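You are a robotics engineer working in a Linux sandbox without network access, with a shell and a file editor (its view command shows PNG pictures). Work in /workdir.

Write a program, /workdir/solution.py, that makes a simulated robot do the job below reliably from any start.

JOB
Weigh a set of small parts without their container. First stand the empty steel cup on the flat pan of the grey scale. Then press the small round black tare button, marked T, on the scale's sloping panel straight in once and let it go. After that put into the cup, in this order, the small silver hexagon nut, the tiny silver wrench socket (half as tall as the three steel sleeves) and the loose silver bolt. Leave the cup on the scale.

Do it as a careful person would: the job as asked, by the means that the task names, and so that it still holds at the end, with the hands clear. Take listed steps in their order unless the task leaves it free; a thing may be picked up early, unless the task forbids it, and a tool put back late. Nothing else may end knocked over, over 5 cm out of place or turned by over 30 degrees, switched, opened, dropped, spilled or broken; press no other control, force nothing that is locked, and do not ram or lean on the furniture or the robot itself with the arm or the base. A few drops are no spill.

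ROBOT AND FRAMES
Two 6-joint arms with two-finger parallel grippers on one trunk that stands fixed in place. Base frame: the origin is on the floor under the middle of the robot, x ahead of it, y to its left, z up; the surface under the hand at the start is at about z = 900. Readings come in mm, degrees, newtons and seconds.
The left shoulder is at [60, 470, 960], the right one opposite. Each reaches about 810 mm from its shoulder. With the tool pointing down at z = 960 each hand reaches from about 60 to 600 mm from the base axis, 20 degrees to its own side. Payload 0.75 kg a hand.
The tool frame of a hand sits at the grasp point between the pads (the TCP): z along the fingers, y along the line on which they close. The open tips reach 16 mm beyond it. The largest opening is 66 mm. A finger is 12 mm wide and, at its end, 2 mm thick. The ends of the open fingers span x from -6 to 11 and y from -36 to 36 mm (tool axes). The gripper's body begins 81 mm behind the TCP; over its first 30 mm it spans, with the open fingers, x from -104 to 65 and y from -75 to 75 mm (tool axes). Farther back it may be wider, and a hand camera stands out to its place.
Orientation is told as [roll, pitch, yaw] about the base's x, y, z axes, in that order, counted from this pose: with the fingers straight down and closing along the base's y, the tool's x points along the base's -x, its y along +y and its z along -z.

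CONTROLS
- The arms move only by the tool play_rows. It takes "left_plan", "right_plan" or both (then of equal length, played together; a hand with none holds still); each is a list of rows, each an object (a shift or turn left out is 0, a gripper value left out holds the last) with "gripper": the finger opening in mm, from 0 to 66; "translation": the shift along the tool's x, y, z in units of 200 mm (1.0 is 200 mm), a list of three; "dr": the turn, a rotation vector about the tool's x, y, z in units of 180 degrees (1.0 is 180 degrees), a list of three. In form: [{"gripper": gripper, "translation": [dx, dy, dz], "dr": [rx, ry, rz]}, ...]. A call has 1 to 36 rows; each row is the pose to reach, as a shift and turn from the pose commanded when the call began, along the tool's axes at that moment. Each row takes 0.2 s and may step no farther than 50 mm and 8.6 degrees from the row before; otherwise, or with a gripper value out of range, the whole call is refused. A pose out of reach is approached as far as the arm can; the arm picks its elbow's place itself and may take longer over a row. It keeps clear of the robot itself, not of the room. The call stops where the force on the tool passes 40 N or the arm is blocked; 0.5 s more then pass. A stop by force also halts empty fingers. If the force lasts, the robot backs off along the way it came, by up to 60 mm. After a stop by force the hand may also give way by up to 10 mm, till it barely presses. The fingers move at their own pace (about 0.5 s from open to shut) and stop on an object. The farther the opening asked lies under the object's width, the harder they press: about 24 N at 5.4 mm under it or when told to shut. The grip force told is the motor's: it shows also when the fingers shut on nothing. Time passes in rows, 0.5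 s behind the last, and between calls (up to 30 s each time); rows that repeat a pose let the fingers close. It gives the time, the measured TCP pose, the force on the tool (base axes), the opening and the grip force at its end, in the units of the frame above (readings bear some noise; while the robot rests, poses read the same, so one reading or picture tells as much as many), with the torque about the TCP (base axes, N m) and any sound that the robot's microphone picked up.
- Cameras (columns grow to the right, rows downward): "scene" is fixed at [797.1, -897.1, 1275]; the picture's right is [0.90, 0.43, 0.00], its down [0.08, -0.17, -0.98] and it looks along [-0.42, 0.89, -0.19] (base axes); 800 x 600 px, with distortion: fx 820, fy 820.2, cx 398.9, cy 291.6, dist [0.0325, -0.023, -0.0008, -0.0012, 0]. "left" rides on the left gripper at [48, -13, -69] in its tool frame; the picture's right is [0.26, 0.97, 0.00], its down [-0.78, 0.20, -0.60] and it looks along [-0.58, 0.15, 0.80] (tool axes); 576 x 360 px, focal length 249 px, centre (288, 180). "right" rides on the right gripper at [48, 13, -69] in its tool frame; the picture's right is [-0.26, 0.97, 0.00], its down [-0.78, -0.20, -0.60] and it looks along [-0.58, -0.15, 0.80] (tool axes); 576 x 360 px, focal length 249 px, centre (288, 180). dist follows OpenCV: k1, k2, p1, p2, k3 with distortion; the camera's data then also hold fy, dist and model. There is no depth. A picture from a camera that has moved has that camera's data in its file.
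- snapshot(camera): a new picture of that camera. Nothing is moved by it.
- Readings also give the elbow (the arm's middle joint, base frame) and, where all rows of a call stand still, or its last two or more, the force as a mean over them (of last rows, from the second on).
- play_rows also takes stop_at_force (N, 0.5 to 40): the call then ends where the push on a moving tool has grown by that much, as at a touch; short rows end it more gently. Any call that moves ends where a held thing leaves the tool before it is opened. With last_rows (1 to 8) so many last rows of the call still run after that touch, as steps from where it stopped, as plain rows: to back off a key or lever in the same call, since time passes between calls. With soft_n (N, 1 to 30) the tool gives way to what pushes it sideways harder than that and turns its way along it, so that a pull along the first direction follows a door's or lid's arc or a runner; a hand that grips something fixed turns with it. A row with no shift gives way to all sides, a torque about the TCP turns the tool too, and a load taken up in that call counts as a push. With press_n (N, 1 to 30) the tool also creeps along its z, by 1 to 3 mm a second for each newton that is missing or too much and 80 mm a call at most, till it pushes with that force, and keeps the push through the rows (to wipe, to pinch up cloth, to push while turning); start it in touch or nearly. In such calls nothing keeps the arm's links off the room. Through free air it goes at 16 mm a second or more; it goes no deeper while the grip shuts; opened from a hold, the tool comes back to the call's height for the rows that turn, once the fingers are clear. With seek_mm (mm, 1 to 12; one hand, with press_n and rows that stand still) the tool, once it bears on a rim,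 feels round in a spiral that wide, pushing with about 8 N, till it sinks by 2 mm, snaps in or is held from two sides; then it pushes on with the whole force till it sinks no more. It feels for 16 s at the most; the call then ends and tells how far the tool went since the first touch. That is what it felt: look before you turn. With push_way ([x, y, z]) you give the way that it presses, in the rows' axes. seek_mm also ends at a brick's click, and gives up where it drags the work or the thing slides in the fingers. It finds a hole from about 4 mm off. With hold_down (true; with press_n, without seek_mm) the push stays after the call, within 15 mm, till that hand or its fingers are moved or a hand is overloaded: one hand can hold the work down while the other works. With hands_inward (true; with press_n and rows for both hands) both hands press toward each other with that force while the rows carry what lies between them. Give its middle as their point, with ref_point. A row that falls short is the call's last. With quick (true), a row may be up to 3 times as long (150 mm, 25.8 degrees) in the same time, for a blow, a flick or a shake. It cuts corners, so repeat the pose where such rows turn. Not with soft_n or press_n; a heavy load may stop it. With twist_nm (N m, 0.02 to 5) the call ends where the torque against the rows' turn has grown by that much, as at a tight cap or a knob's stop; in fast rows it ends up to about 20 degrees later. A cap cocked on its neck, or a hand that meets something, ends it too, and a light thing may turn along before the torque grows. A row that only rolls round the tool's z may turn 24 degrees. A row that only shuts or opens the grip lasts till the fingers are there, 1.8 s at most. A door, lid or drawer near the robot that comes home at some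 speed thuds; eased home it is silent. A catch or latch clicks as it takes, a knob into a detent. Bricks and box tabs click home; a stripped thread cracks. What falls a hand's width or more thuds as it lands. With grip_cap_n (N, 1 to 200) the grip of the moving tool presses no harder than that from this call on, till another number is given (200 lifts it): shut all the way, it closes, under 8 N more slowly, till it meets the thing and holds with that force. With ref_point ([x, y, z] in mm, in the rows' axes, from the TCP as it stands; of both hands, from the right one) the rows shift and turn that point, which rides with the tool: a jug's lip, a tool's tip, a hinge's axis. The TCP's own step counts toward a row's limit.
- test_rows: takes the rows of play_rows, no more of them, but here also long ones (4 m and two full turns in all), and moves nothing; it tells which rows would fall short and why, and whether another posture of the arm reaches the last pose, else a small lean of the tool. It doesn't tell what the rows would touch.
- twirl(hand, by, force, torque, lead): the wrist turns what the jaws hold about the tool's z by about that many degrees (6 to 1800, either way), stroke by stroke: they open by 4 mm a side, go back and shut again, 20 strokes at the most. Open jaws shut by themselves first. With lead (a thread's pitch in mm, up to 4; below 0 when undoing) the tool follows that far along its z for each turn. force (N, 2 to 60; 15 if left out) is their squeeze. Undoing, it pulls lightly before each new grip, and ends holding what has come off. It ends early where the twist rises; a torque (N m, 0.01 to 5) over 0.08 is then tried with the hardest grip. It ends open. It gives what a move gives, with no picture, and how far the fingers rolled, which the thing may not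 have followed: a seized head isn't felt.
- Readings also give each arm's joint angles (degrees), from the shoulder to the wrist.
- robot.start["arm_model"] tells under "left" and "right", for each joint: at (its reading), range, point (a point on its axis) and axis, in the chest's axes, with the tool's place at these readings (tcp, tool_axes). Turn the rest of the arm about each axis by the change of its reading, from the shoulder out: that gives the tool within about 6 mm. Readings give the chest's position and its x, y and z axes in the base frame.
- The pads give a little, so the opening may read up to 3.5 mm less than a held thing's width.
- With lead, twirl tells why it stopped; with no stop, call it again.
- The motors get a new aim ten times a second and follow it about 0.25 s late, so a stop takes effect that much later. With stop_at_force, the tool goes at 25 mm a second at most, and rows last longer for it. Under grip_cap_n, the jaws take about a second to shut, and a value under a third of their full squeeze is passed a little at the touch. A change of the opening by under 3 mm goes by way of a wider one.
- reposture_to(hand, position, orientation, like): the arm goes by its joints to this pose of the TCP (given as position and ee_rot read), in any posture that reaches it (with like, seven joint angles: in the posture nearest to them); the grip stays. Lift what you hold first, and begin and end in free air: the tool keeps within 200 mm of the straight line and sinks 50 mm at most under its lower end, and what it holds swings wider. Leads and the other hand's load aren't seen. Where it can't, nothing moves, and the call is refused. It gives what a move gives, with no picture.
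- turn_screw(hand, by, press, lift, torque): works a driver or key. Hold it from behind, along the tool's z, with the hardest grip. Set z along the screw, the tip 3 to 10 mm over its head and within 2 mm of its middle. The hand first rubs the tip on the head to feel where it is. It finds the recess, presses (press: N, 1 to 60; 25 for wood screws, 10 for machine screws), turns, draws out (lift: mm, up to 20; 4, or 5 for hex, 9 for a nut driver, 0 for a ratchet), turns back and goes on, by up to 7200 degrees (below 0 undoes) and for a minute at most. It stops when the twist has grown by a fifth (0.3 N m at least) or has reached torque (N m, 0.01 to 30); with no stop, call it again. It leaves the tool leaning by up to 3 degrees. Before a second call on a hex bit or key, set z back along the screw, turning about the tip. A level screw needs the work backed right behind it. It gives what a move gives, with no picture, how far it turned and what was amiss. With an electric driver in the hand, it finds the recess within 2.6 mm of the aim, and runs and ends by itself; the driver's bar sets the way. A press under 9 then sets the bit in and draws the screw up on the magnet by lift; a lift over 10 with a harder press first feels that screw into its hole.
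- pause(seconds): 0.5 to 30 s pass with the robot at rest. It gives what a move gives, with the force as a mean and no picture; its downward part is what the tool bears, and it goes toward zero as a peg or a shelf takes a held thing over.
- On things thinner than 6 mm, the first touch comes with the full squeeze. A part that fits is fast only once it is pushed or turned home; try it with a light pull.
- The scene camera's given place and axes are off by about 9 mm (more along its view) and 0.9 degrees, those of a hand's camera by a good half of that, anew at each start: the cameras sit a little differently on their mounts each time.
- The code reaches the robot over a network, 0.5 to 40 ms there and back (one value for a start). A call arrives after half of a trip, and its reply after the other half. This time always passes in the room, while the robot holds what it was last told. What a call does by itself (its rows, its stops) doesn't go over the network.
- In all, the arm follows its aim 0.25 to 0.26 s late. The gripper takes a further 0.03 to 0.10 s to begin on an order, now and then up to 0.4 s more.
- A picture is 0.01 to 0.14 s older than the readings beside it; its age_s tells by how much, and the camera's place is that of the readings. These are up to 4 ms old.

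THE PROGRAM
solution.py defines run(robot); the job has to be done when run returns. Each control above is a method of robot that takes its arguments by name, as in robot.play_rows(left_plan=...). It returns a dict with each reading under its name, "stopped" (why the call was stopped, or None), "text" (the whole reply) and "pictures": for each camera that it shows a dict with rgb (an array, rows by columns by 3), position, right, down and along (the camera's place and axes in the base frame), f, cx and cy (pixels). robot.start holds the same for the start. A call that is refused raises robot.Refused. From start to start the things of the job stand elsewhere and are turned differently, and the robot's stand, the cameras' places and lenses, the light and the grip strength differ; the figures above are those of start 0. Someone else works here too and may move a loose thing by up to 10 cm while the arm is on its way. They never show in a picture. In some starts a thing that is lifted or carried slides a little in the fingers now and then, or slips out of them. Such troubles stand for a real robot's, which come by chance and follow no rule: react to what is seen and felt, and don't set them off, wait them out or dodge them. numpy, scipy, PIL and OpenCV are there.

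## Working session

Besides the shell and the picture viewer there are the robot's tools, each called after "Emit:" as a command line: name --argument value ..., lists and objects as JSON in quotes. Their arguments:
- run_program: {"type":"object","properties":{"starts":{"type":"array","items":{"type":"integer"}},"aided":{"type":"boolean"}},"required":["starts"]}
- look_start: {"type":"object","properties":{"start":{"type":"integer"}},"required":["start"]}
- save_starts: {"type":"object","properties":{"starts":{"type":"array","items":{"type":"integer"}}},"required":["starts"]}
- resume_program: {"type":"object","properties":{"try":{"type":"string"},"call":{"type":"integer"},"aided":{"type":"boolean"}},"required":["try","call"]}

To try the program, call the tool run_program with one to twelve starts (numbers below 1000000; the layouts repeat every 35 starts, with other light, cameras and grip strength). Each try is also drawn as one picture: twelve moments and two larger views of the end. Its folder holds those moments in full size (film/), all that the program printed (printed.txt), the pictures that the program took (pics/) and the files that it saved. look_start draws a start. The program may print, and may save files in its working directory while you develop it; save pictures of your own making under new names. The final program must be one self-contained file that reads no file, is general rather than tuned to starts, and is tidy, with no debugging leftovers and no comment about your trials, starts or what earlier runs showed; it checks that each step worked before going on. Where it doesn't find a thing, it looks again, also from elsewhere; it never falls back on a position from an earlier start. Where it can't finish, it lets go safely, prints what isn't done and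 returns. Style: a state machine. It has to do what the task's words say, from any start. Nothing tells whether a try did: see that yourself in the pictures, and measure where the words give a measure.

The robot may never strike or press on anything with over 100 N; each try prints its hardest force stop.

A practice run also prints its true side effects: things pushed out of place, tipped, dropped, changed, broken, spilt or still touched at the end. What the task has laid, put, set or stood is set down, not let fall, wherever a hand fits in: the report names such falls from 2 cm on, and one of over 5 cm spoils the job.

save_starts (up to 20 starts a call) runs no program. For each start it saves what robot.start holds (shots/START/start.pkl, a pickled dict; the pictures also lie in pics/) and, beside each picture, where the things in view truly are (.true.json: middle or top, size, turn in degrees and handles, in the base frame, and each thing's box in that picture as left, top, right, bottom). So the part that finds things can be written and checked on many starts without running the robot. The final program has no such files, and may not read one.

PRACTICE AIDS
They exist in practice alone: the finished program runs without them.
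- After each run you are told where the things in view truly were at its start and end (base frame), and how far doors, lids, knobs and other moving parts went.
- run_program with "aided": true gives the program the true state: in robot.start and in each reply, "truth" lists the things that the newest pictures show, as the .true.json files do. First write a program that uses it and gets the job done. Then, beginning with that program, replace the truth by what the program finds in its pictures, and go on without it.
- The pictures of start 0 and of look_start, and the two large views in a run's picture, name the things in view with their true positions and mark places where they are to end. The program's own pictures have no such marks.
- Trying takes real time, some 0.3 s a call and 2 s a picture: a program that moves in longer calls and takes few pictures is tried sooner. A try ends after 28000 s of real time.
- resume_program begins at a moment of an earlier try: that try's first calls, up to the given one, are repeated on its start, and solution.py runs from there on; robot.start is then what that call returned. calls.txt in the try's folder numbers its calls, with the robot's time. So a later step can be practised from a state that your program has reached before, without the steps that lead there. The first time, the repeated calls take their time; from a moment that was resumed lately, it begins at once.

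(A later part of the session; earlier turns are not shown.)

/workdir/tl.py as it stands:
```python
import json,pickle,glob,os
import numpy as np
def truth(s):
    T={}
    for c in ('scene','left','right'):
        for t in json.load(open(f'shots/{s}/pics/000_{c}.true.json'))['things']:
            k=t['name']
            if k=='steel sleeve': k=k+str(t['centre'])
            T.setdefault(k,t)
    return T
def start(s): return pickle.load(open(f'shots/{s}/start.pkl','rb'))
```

View /tmp/left0.png

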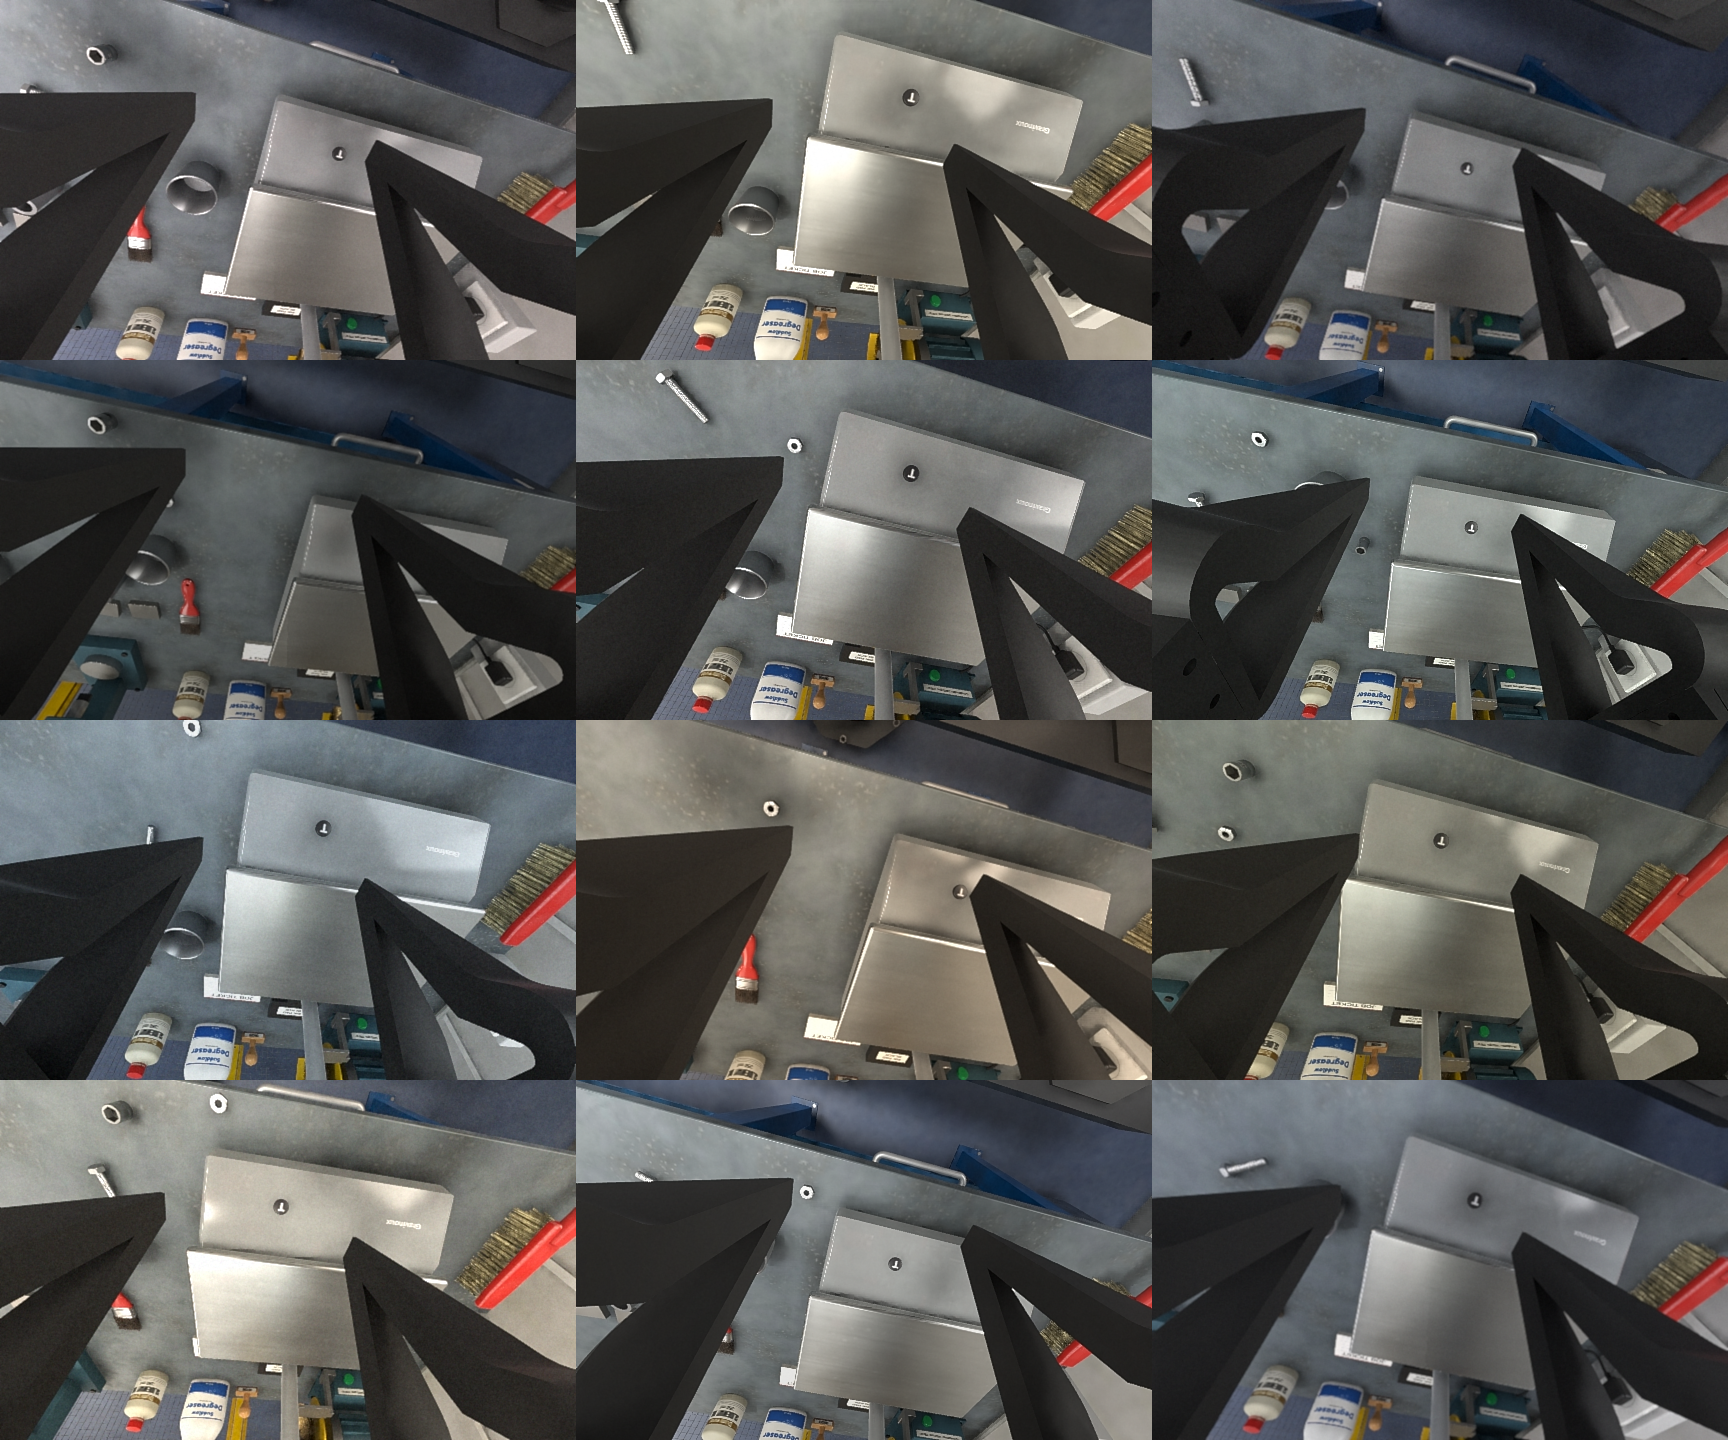

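View /tmp/scene0.png

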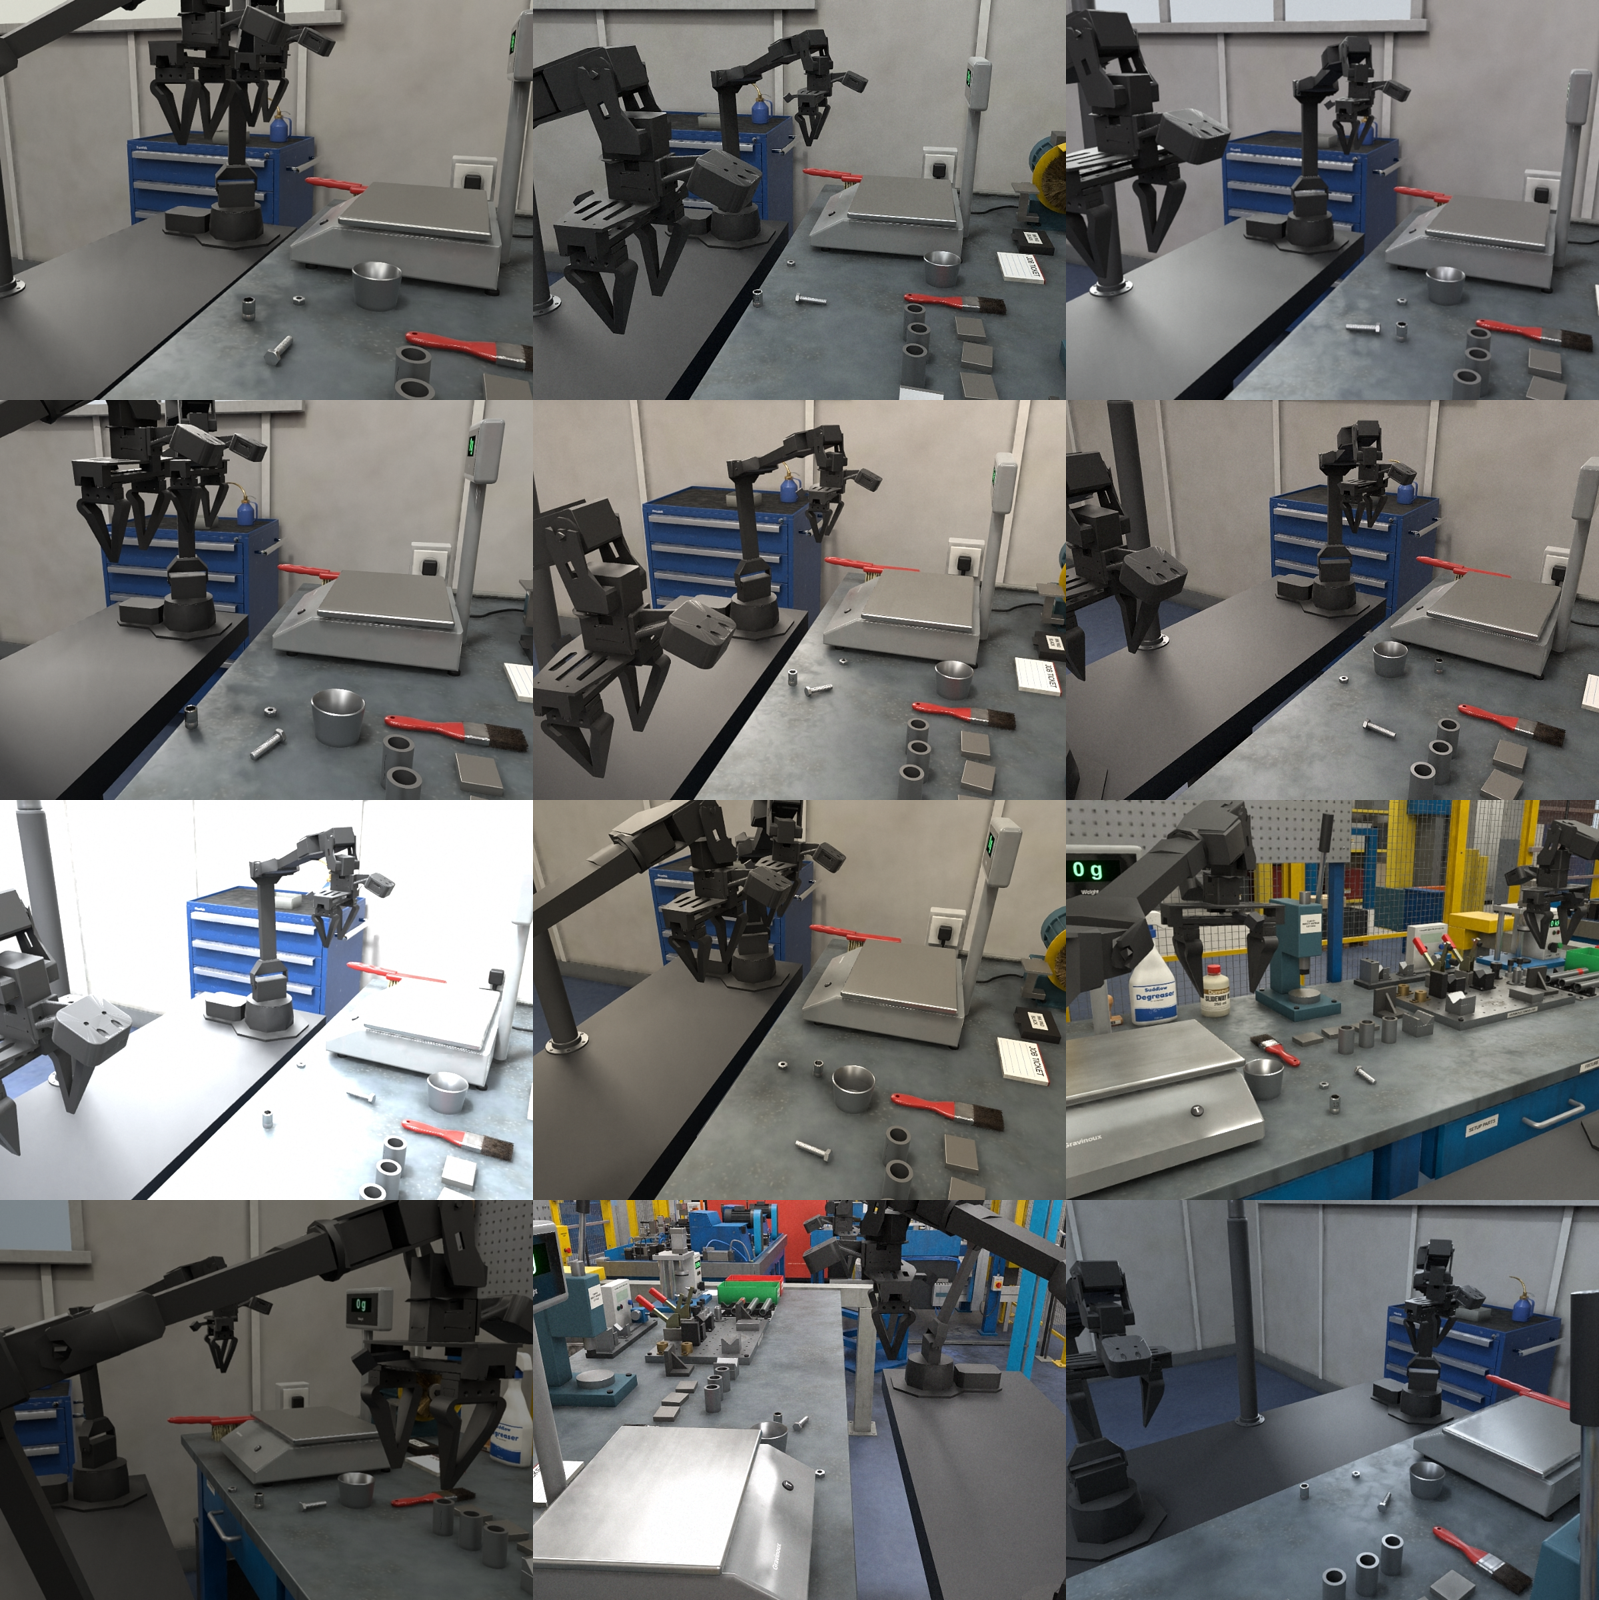

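```bash
cd /workdir; cat >> tl.py <<'E'
from scipy.spatial.transform import Rotation as Ro
R0=np.diag([-1.,1,-1])
def toolR(rpy): return Ro.from_euler('xyz',rpy,degrees=True).as_matrix()@R0
def camR(p): return np.array([p['right'],p['down'],p['along']]).T
E
python3 -c "
from tl import *
np.set_printoptions(precision=2,suppress=True,linewidth=200)
for s in range(40):
    d=start(s)
    o=[s]
    for h in ('left','right'):
        p=d['pictures'][h]; R=toolR(d[h+'_ee_rot'])
        o+=[np.round(R.T@(p['position']-d[h+'_position']),1),R.T@p['along'],p['f']]
        if h=='left': o+=[R.T@p['right'],p['rgb'].shape[:2],p.get('dist'),p['cx'],p['cy']]
    p=d['pictures']['scene']; o+=[p['f'],p['rgb'].shape[:2],p.get('model')]
    print(*o)
"
python3 -c "
from PIL import Image
a=Image.open('/workdir/shots/2/pics/000_scene.png').crop((0,80,400,520)).resize((800,880),Image.LANCZOS)
b=Image.open('/workdir/shots/10/pics/000_scene.png').crop((450,60,800,460)).resize((770,880),Image.LANCZOS).point(lambda v:min(255,int(255*(v/255)**.5)))
im=Image.new('RGB',(1570,880)); im.paste(a,(0,0)); im.paste(b,(800,0)); im.save('/tmp/a.png')"
```

```text
0 [ 48.1 -13.1 -69.6] [-0.58  0.15  0.8 ] 248.6 [ 0.26  0.97 -0.  ] (360, 576) None 288.0 180.0 [ 48.   12.8 -70. ] [-0.58 -0.15  0.8 ] 248.6 820.0 (600, 800) radial
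1 [ 47.4 -12.9 -69.8] [-0.58  0.15  0.8 ] 248.6 [0.26 0.97 0.  ] (360, 576) None 288.0 180.0 [ 48.   12.2 -69.9] [-0.58 -0.15  0.8 ] 248.6 759.9 (600, 800) radial
2 [ 48.4 -12.4 -69.8] [-0.58  0.15  0.8 ] 248.6 [0.26 0.97 0.  ] (360, 576) None 288.0 180.0 [ 47.9  13.4 -70.1] [-0.58 -0.15  0.8 ] 248.6 820.0 (600, 800) radial
3 [ 48.1 -11.8 -69.9] [-0.58  0.15  0.8 ] 248.6 [ 0.26  0.97 -0.  ] (360, 576) None 288.0 180.0 [ 46.8  12.7 -69.9] [-0.58 -0.15  0.8 ] 248.6 820.0 (600, 800) radial
4 [ 47.9 -12.1 -69.8] [-0.58  0.15  0.8 ] 248.6 [ 0.26  0.97 -0.  ] (360, 576) None 288.0 180.0 [ 47.5  13.  -70.1] [-0.58 -0.15  0.8 ] 248.6 714.1 (600, 800) radial
5 [ 47.4 -12.2 -69.8] [-0.58  0.15  0.8 ] 248.6 [ 0.26  0.97 -0.  ] (360, 576) None 288.0 180.0 [ 47.4  12.9 -69.8] [-0.58 -0.15  0.8 ] 248.6 820.0 (600, 800) radial
6 [ 48.3 -12.9 -69.9] [-0.58  0.15  0.8 ] 248.6 [0.26 0.97 0.  ] (360, 576) None 288.0 180.0 [ 48.4  12.8 -70.5] [-0.58 -0.15  0.8 ] 248.6 766.8 (600, 800) radial
7 [ 47.8 -12.2 -69.9] [-0.58  0.15  0.8 ] 248.6 [ 0.26  0.97 -0.  ] (360, 576) None 288.0 180.0 [ 47.5  13.  -70.2] [-0.58 -0.15  0.8 ] 248.6 820.0 (600, 800) radial
8 [ 47.8 -13.4 -70.3] [-0.58  0.15  0.8 ] 248.6 [0.26 0.97 0.  ] (360, 576) None 288.0 180.0 [ 48.4  12.8 -70. ] [-0.58 -0.15  0.8 ] 248.6 628.3 (600, 800) radial
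9 [ 48.2 -12.6 -70. ] [-0.58  0.15  0.8 ] 248.6 [0.26 0.97 0.  ] (360, 576) None 288.0 180.0 [ 48.1  13.1 -70.1] [-0.58 -0.15  0.8 ] 248.6 819.2 (600, 800) radial
10 [ 47.4 -13.  -69.8] [-0.58  0.15  0.8 ] 248.6 [ 0.26  0.97 -0.  ] (360, 576) None 288.0 180.0 [ 47.8  12.  -70.1] [-0.58 -0.15  0.8 ] 248.6 820.0 (600, 800) radial
11 [ 47.9 -12.3 -70.2] [-0.58  0.15  0.8 ] 248.6 [0.26 0.97 0.  ] (360, 576) None 288.0 180.0 [ 47.3  13.2 -69.9] [-0.58 -0.15  0.8 ] 248.6 764.0 (600, 800) radial
12 [ 47.6 -13.  -69.8] [-0.58  0.15  0.8 ] 248.6 [0.26 0.97 0.  ] (360, 576) None 288.0 180.0 [ 48.4  12.4 -70. ] [-0.58 -0.15  0.8 ] 248.6 698.8 (600, 800) radial
13 [ 47.6 -12.3 -70.1] [-0.58  0.15  0.8 ] 248.6 [0.26 0.97 0.  ] (360, 576) None 288.0 180.0 [ 47.3  12.4 -69.8] [-0.58 -0.15  0.8 ] 248.6 820.0 (600, 800) radial
14 [ 45.  -12.5 -66.5] [-0.58  0.15  0.8 ] 248.6 [0.26 0.97 0.  ] (360, 576) None 288.0 180.0 [ 48.3  12.2 -70. ] [-0.58 -0.15  0.8 ] 248.6 820.0 (600, 800) radial
15 [ 47.6 -12.6 -69.8] [-0.58  0.16  0.8 ] 248.6 [ 0.26  0.97 -0.  ] (360, 576) None 288.0 180.0 [ 47.4  12.4 -69.8] [-0.58 -0.15  0.8 ] 248.6 820.0 (600, 800) radial
16 [ 47.6 -12.9 -69.8] [-0.58  0.15  0.8 ] 248.6 [ 0.26  0.97 -0.  ] (360, 576) None 288.0 180.0 [ 47.4  12.1 -70. ] [-0.57 -0.15  0.8 ] 248.6 726.9 (600, 800) radial
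17 [ 47.5 -12.1 -70.1] [-0.58  0.15  0.8 ] 248.6 [ 0.25  0.97 -0.  ] (360, 576) None 288.0 180.0 [ 47.1  12.1 -70.1] [-0.58 -0.15  0.8 ] 248.6 820.0 (600, 800) radial
18 [ 47.6 -13.1 -70. ] [-0.58  0.16  0.8 ] 248.6 [ 0.26  0.97 -0.  ] (360, 576) None 288.0 180.0 [ 48.5  12.1 -70.2] [-0.58 -0.15  0.8 ] 248.6 739.5 (600, 800) radial
19 [ 47.8 -12.2 -70. ] [-0.58  0.15  0.8 ] 248.6 [0.26 0.97 0.  ] (360, 576) None 288.0 180.0 [ 47.4  12.9 -69.9] [-0.58 -0.15  0.8 ] 248.6 774.2 (600, 800) radial
20 [ 48.1 -12.5 -69.6] [-0.58  0.15  0.8 ] 248.6 [0.25 0.97 0.  ] (360, 576) None 288.0 180.0 [ 47.4  13.1 -70. ] [-0.58 -0.15  0.8 ] 248.6 820.0 (600, 800) radial
21 [ 48.1 -12.2 -69.8] [-0.58  0.15  0.8 ] 248.6 [ 0.26  0.97 -0.  ] (360, 576) None 288.0 180.0 [ 47.6  13.4 -70.1] [-0.58 -0.15  0.8 ] 248.6 820.0 (600, 800) radial
22 [ 47.5 -12.9 -69.8] [-0.58  0.15  0.8 ] 248.6 [ 0.26  0.97 -0.  ] (360, 576) None 288.0 180.0 [ 47.8  12.1 -70.1] [-0.58 -0.15  0.8 ] 248.6 820.0 (600, 800) radial
23 [ 47.7 -12.1 -69.9] [-0.58  0.15  0.8 ] 248.6 [0.26 0.97 0.  ] (360, 576) None 288.0 180.0 [ 47.3  12.9 -70.1] [-0.58 -0.15  0.8 ] 248.6 820.0 (600, 800) radial
24 [ 47.7 -13.3 -69.9] [-0.58  0.15  0.8 ] 248.6 [0.25 0.97 0.  ] (360, 576) None 288.0 180.0 [ 48.4  12.3 -70.2] [-0.58 -0.15  0.8 ] 248.6 659.4 (600, 800) radial
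25 [ 47.5 -13.2 -69.9] [-0.58  0.15  0.8 ] 248.6 [ 0.26  0.97 -0.  ] (360, 576) None 288.0 180.0 [ 48.3  12.6 -69.7] [-0.58 -0.15  0.8 ] 248.6 773.9 (600, 800) radial
26 [ 47.3 -12.1 -69.9] [-0.58  0.15  0.8 ] 248.6 [ 0.26  0.97 -0.  ] (360, 576) None 288.0 180.0 [ 47.3  12.  -69.9] [-0.58 -0.15  0.8 ] 248.6 820.0 (600, 800) radial
27 [ 48.1 -13.  -69.6] [-0.58  0.15  0.8 ] 248.6 [ 0.26  0.97 -0.  ] (360, 576) None 288.0 180.0 [ 48.   12.8 -69.8] [-0.58 -0.15  0.8 ] 248.6 693.0 (600, 800) radial
28 [ 47.7 -12.2 -69.8] [-0.58  0.15  0.8 ] 248.6 [ 0.26  0.97 -0.  ] (360, 576) None 288.0 180.0 [ 47.4  12.6 -70.2] [-0.58 -0.15  0.8 ] 248.6 820.0 (600, 800) radial
29 [ 47.4 -13.2 -70. ] [-0.58  0.15  0.8 ] 248.6 [0.26 0.97 0.  ] (360, 576) None 288.0 180.0 [ 47.7  12.1 -69.5] [-0.58 -0.15  0.8 ] 248.6 820.0 (600, 800) radial
30 [ 47.9 -12.  -69.8] [-0.58  0.15  0.8 ] 248.6 [ 0.26  0.97 -0.  ] (360, 576) None 288.0 180.0 [ 47.2  12.9 -69.8] [-0.58 -0.15  0.8 ] 248.6 743.4 (600, 800) radial
31 [ 48.2 -12.7 -69.5] [-0.58  0.15  0.8 ] 248.6 [0.26 0.97 0.  ] (360, 576) None 288.0 180.0 [ 47.9  13.  -70.2] [-0.58 -0.15  0.8 ] 248.6 820.0 (600, 800) radial
32 [ 47.2 -12.6 -70. ] [-0.58  0.15  0.8 ] 248.6 [0.26 0.97 0.  ] (360, 576) None 288.0 180.0 [ 47.8  12.  -69.8] [-0.58 -0.15  0.8 ] 248.6 705.8 (600, 800) radial
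33 [ 48.1 -12.8 -69.8] [-0.58  0.15  0.8 ] 248.6 [0.26 0.97 0.  ] (360, 576) None 288.0 180.0 [ 47.6  13.1 -69.8] [-0.58 -0.15  0.8 ] 248.6 820.0 (600, 800) radial
34 [ 47.6 -13.  -69.9] [-0.58  0.15  0.8 ] 248.6 [0.26 0.97 0.  ] (360, 576) None 288.0 180.0 [ 47.7  11.9 -69.9] [-0.58 -0.15  0.8 ] 248.6 687.9 (600, 800) radial
35 [ 47.8 -12.2 -69.9] [-0.58  0.15  0.8 ] 248.6 [0.26 0.97 0.  ] (360, 576) None 288.0 180.0 [ 47.3  13.1 -70.3] [-0.58 -0.15  0.8 ] 248.6 820.0 (600, 800) radial
36 [ 48.1 -12.9 -70. ] [-0.58  0.15  0.8 ] 248.6 [0.26 0.97 0.  ] (360, 576) None 288.0 180.0 [ 48.2  13.1 -69.8] [-0.58 -0.16  0.8 ] 248.6 762.9 (600, 800) radial
37 [ 47.3 -12.9 -70.1] [-0.58  0.15  0.8 ] 248.6 [ 0.25  0.97 -0.  ] (360, 576) None 288.0 180.0 [ 47.5  12.2 -69.8] [-0.58 -0.15  0.8 ] 248.6 820.0 (600, 800) radial
38 [ 48.3 -12.8 -69.9] [-0.58  0.15  0.8 ] 248.6 [ 0.25  0.97 -0.  ] (360, 576) None 288.0 180.0 [ 47.8  13.2 -70. ] [-0.58 -0.15  0.8 ] 248.6 820.0 (600, 800) radial
39 [ 47.3 -12.8 -69.8] [-0.58  0.15  0.8 ] 248.6 [0.26 0.97 0.  ] (360, 576) None 288.0 180.0 [ 47.7  11.8 -70.1] [-0.58 -0.15  0.8 ] 248.6 703.2 (600, 800) radial
```

View /tmp/a.png

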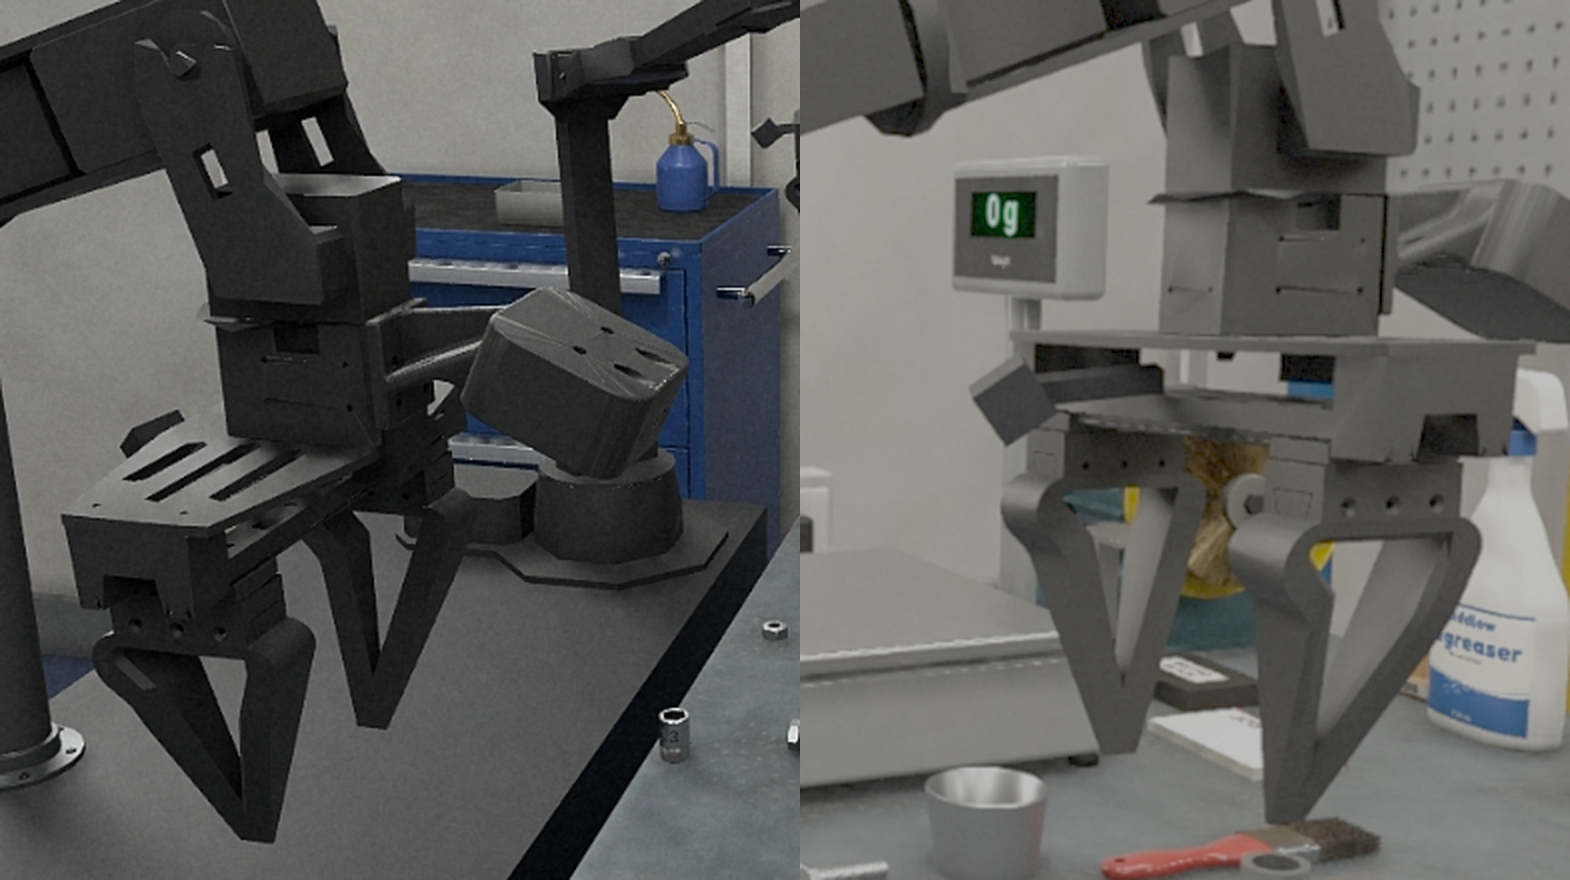

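```bash
mkdir -p /workdir/dev; cd /workdir; cat > dev/base.py <<'E'
import numpy as np, pickle, time
from scipy.spatial.transform import Rotation as Ro
R0=np.diag([-1.,1,-1])
np.set_printoptions(precision=1,suppress=True,linewidth=200)
def toolR(rpy): return Ro.from_euler('xyz',rpy,degrees=True).as_matrix()@R0
LOG=[]
class Arm:
    def __init__(s,robot,h):
        s.robot,s.h=robot,h; s.r=robot.start; s.upd(robot.start,'start')
    def upd(s,r,tag=''):
        s.r=r
        if s.h+'_position' in r:
            s.p=np.array(r[s.h+'_position']); s.R=toolR(r[s.h+'_ee_rot']); s.F=np.array(r[s.h+'_ft_force']); s.gap=r[s.h+'_finger_gap']; s.q=np.array(r[s.h+'_joint angles'])
        LOG.append((tag,s.h,{k:v for k,v in r.items()}))
        return r
    def rel(s,dp,dR=np.eye(3),grip=None,step=30,hold=0,tag='',**kw):
        t=s.R.T@np.asarray(dp,float); rv=s.R.T@Ro.from_matrix(dR).as_rotvec()
        n=int(max(1,np.ceil(np.linalg.norm(t)/step),np.ceil(np.degrees(np.linalg.norm(rv))/8)))
        n=min(n,36-hold)
        rows=[dict(translation=list(t*min(1,(i+1)/n)/200),dr=list(rv*min(1,(i+1)/n)/np.pi)) for i in range(n+hold)]
        if grip is not None:
            for r in rows: r['gripper']=grip
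        return s.upd(s.robot.play_rows(**{s.h+'_plan':rows},**kw),tag)
    def go(s,p,R=None,**kw):
        return s.rel(np.asarray(p)-s.p,np.eye(3) if R is None else R@s.R.T,**kw)
    def snap(s,tag='',cam=None):
        return s.upd(s.robot.snapshot(camera=cam or s.h),tag)
    def show(s,m=''):
        print(m,'t',s.r.get('time'),s.p,s.r.get(s.h+'_ee_rot'),'F',s.F,'gap',s.gap,s.r.get(s.h+'_finger_force'),'q',s.q,s.r['stopped'],list(s.r['pictures']))
def save(): pickle.dump(LOG,open('log.pkl','wb'))
def things(r): return {t['name']:t for t in (r['truth']['things'] if isinstance(r['truth'],dict) else r['truth'])}
E
cat > dev/e1.py <<'E'
def run(robot):
    a=Arm(robot,'left')
    print(str(robot.start['truth'])[:600])
    try:
        r=a.snap(); print(r.keys(), r['text'])
        for g in (50,30,16,0,66):
            r=a.rel([0,0,0],grip=g); a.show('grip'); a.snap('grip')
        print(r.keys(),r['text'])
        a.go([400,110,1050],R0); a.show('go')
        a.go([400,110,1050],R0); a.show('go')
        a.go([400,110,1050],R0); a.show('go')
        for ax in range(3):
            for d in [2]*5+[-2]*7:
                v=np.zeros(3); v[ax]=d
                a.rel(v); a.show(f'step {ax} {d}')
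        a.go([430,30,1000],R0,grip=20); a.show('go'); a.snap()
        a.go([430,30,945],R0); a.show('go'); a.snap()
        for i in range(16):
            a.rel([0,0,-3]); a.show('down')
            if a.F[2]>25: break
        a.snap(); a.snap(cam='scene')
        a.go([430,30,950],R0); a.show('go')
        r=a.rel([0,0,-50],step=3,stop_at_force=5); a.show('touch'); print(r['text'])
        a.rel([0,0,0]); a.show('still')
        a.rel([0,0,50]); a.show('up')
    finally: save()
E
cat dev/base.py dev/e1.py > solution.py
```

```text
(no output)
```

Emit:
run_program --starts '[0]' --aided true

```text
start 0: the program ran to its end; ended at 52 s after 76 calls; force stops 0; side effects: none; picture: runs/003_start0/film.png
truly, at the start (base frame, mm): steel cup middle [349.0, 34.0, 925.0], turned 154.0 degrees; parts scale pan top [510.0, 300.0, 1005.0], turned -90.0 degrees; parts scale tare button middle [346.0, 240.0, 964.0], slid to -0.0 (shut 0.0, open 2.0); nut middle [329.0, -40.0, 904.0], turned -167.0 degrees; socket middle [317.0, -93.0, 914.0], turned 18.0 degrees; bolt middle [475.0, -104.0, 909.0], turned -164.0 degrees; parts scale middle [490.0, 300.0, 1110.0], turned -90.0 degrees; cracked sleeve middle [548.0, -160.0, 927.0], turned -50.0 degrees; steel sleeve middle [555.0, -220.0, 927.0], turned -70.0 degrees; steel sleeve middle [550.0, -280.0, 927.0], turned -90.0 degrees; oil brush middle [620.0, -30.0, 907.0], turned 0.0 degrees
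truly, at the end (base frame, mm): steel cup middle [349.0, 34.0, 925.0], turned 154.0 degrees; parts scale pan top [510.0, 300.0, 1005.0], turned -90.0 degrees; nut middle [329.0, -40.0, 904.0], turned -167.0 degrees; socket middle [317.0, -93.0, 914.0], turned 18.0 degrees; bolt middle [475.0, -104.0, 909.0], turned -164.0 degrees; oil brush middle [620.0, -30.0, 907.0], turned 0.0 degrees; cracked sleeve middle [548.0, -160.0, 927.0], turned -50.0 degrees; steel blank middle [640.0, -120.0, 906.0], turned -88.0 degrees; steel sleeve middle [555.0, -220.0, 927.0], turned -70.0 degrees; parts scale middle [490.0, 300.0, 1110.0], turned -90.0 degrees; steel blank middle [645.0, -200.0, 906.0], turned -97.0 degrees; steel sleeve middle [550.0, -280.0, 927.0], turned -90.0 degrees; job ticket pad middle [760.0, 160.0, 904.0], turned -90.0 degrees; steel blank middle [640.0, -280.0, 906.0], turned -86.0 degrees; vee block middle [560.0, -375.0, 922.0], turned -2.0 degrees
truly, parts that move: parts scale tare button slides from 0 (shut) to 2 (open) mm: -0 at the start, -0 to -0 on the way, -0 at the end; left bench drawer slides from 0 (shut) to 360 (open) mm: 0 at the start, 0 to 0 on the way, 0 at the end
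 914.7] [0.2, 0.0, -0.1] F [ 19.3 -24.1  14.3] gap 19.9 0.9 q [49.9 52.7  0.  33.5 -0.1 94.  49.7] None []
down t 44.8 [429.9  31.6 914.7] [0.0, -0.2, -0.1] F [ 18.8 -22.1  16.7] gap 20.1 0.9 q [49.9 52.3  0.  34.2 -0.1 93.4 49.7] None []
down t 45.6 [429.8  31.8 914.8] [-0.4, -0.5, -0.1] F [ 19.2 -21.1  18.4] gap 20.1 0.7 q [49.9 51.4  0.  36.  -0.1 92.  49.7] None []
down t 46.3 [429.8  31.8 914.8] [-0.4, -0.5, -0.1] F [ 3.9 -7.1 14.3] gap 20.1 0.9 q [49.9 51.3  0.  36.  -0.1 92.  49.7] None []
down t 47.0 [429.9  31.5 914.8] [-0.5, -0.6, -0.1] F [ 15.3 -19.1  21.3] gap 20.5 1.0 q [49.9 51.3  0.  36.1 -0.1 91.9 49.7] None []
down t 47.7 [429.9  31.4 914.8] [-0.6, -0.7, -0.1] F [ 14.1 -16.7  22.9] gap 20.7 2.2 q [49.9 51.1  0.  36.5 -0.1 91.6 49.7] None []
down t 48.5 [429.9  31.3 914.8] [-0.7, -0.8, -0.1] F [ 12.8 -15.3  24.7] gap 21.1 3.0 q [49.9 50.9  0.  37.  -0.1 91.1 49.7] None []
go t 49.5 [430.7  30.9 930.5] [0.8, 0.7, 0.1] F [-19.3  21.1  -5.1] gap 19.8 0.1 q [ 49.8  56.8   0.   22.4   0.  101.8  49.9] None []
touch t 50.5 [430.2  31.2 929.8] [1.0, 0.8, 0.2] F [-15.7  18.5  -6.4] gap 19.8 0.0 q [ 49.8  56.9   0.   22.4   0.  102.   50. ] stopped in row 2 (left hand): the force on the tool changed by as much as was asked; the commanded pose now lies on the row's line, as far along as the tool got []
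time: 50.5
left_position: [430.2, 31.2, 929.8]
left_ee_rot: [1.0, 0.8, 0.2]
left_ft_force: [-15.7, 18.5, -6.4]
left_ft_torque: [-0.41, -0.23, -0.05]
left_finger_gap: 19.8
left_finger_force: 0.0
left_joint angles: [49.8, 56.9, 0.0, 22.4, 0.0, 102.0, 50.0]
left_elbow: [243.2, 253.0, 1074.1]
right_position: [269.9, -106.5, 1161.3]
right_ee_rot: [-0.7, 0.2, -0.1]
right_ft_force: [0.8, 2.4, 1.7]
right_ft_torque: [-0.11, 0.09, 0.01]
right_finger_gap: 65.9
right_finger_force: 0.0
right_joint angles: [60.1, 19.3, 0.0, 43.3, -0.2, 118.1, 60.0]
right_elbow: [138.0, -334.9, 1223.0]
left joints allow a turn about the tool's z of: [220.0, -120.0]
chest position: [-0.0, -0.0, 960.1]
chest axes: [[1.0, 0.0, 0.0], [0.0, 1.0, 0.0], [0.0, 0.0, 1.0]]
stopped in row 2 (left hand): the force on the tool changed by as much as was asked; the commanded pose now lies on the row's line, as far along as the tool got
still t 51.2 [430.4  30.8 936.4] [0.8, 0.8, 0.2] F [-7.6  8.3 -0.3] gap 19.8 0.1 q [ 49.8  58.8   0.   17.4   0.1 105.   50. ] None []
up t 51.9 [429.1  31.8 943.6] [0.9, 0.9, 0.1] F [-6.5  8.3  1.4] gap 19.8 0.1 q [ 49.8  59.9   0.   13.8   0.1 107.6  50. ] None []
```

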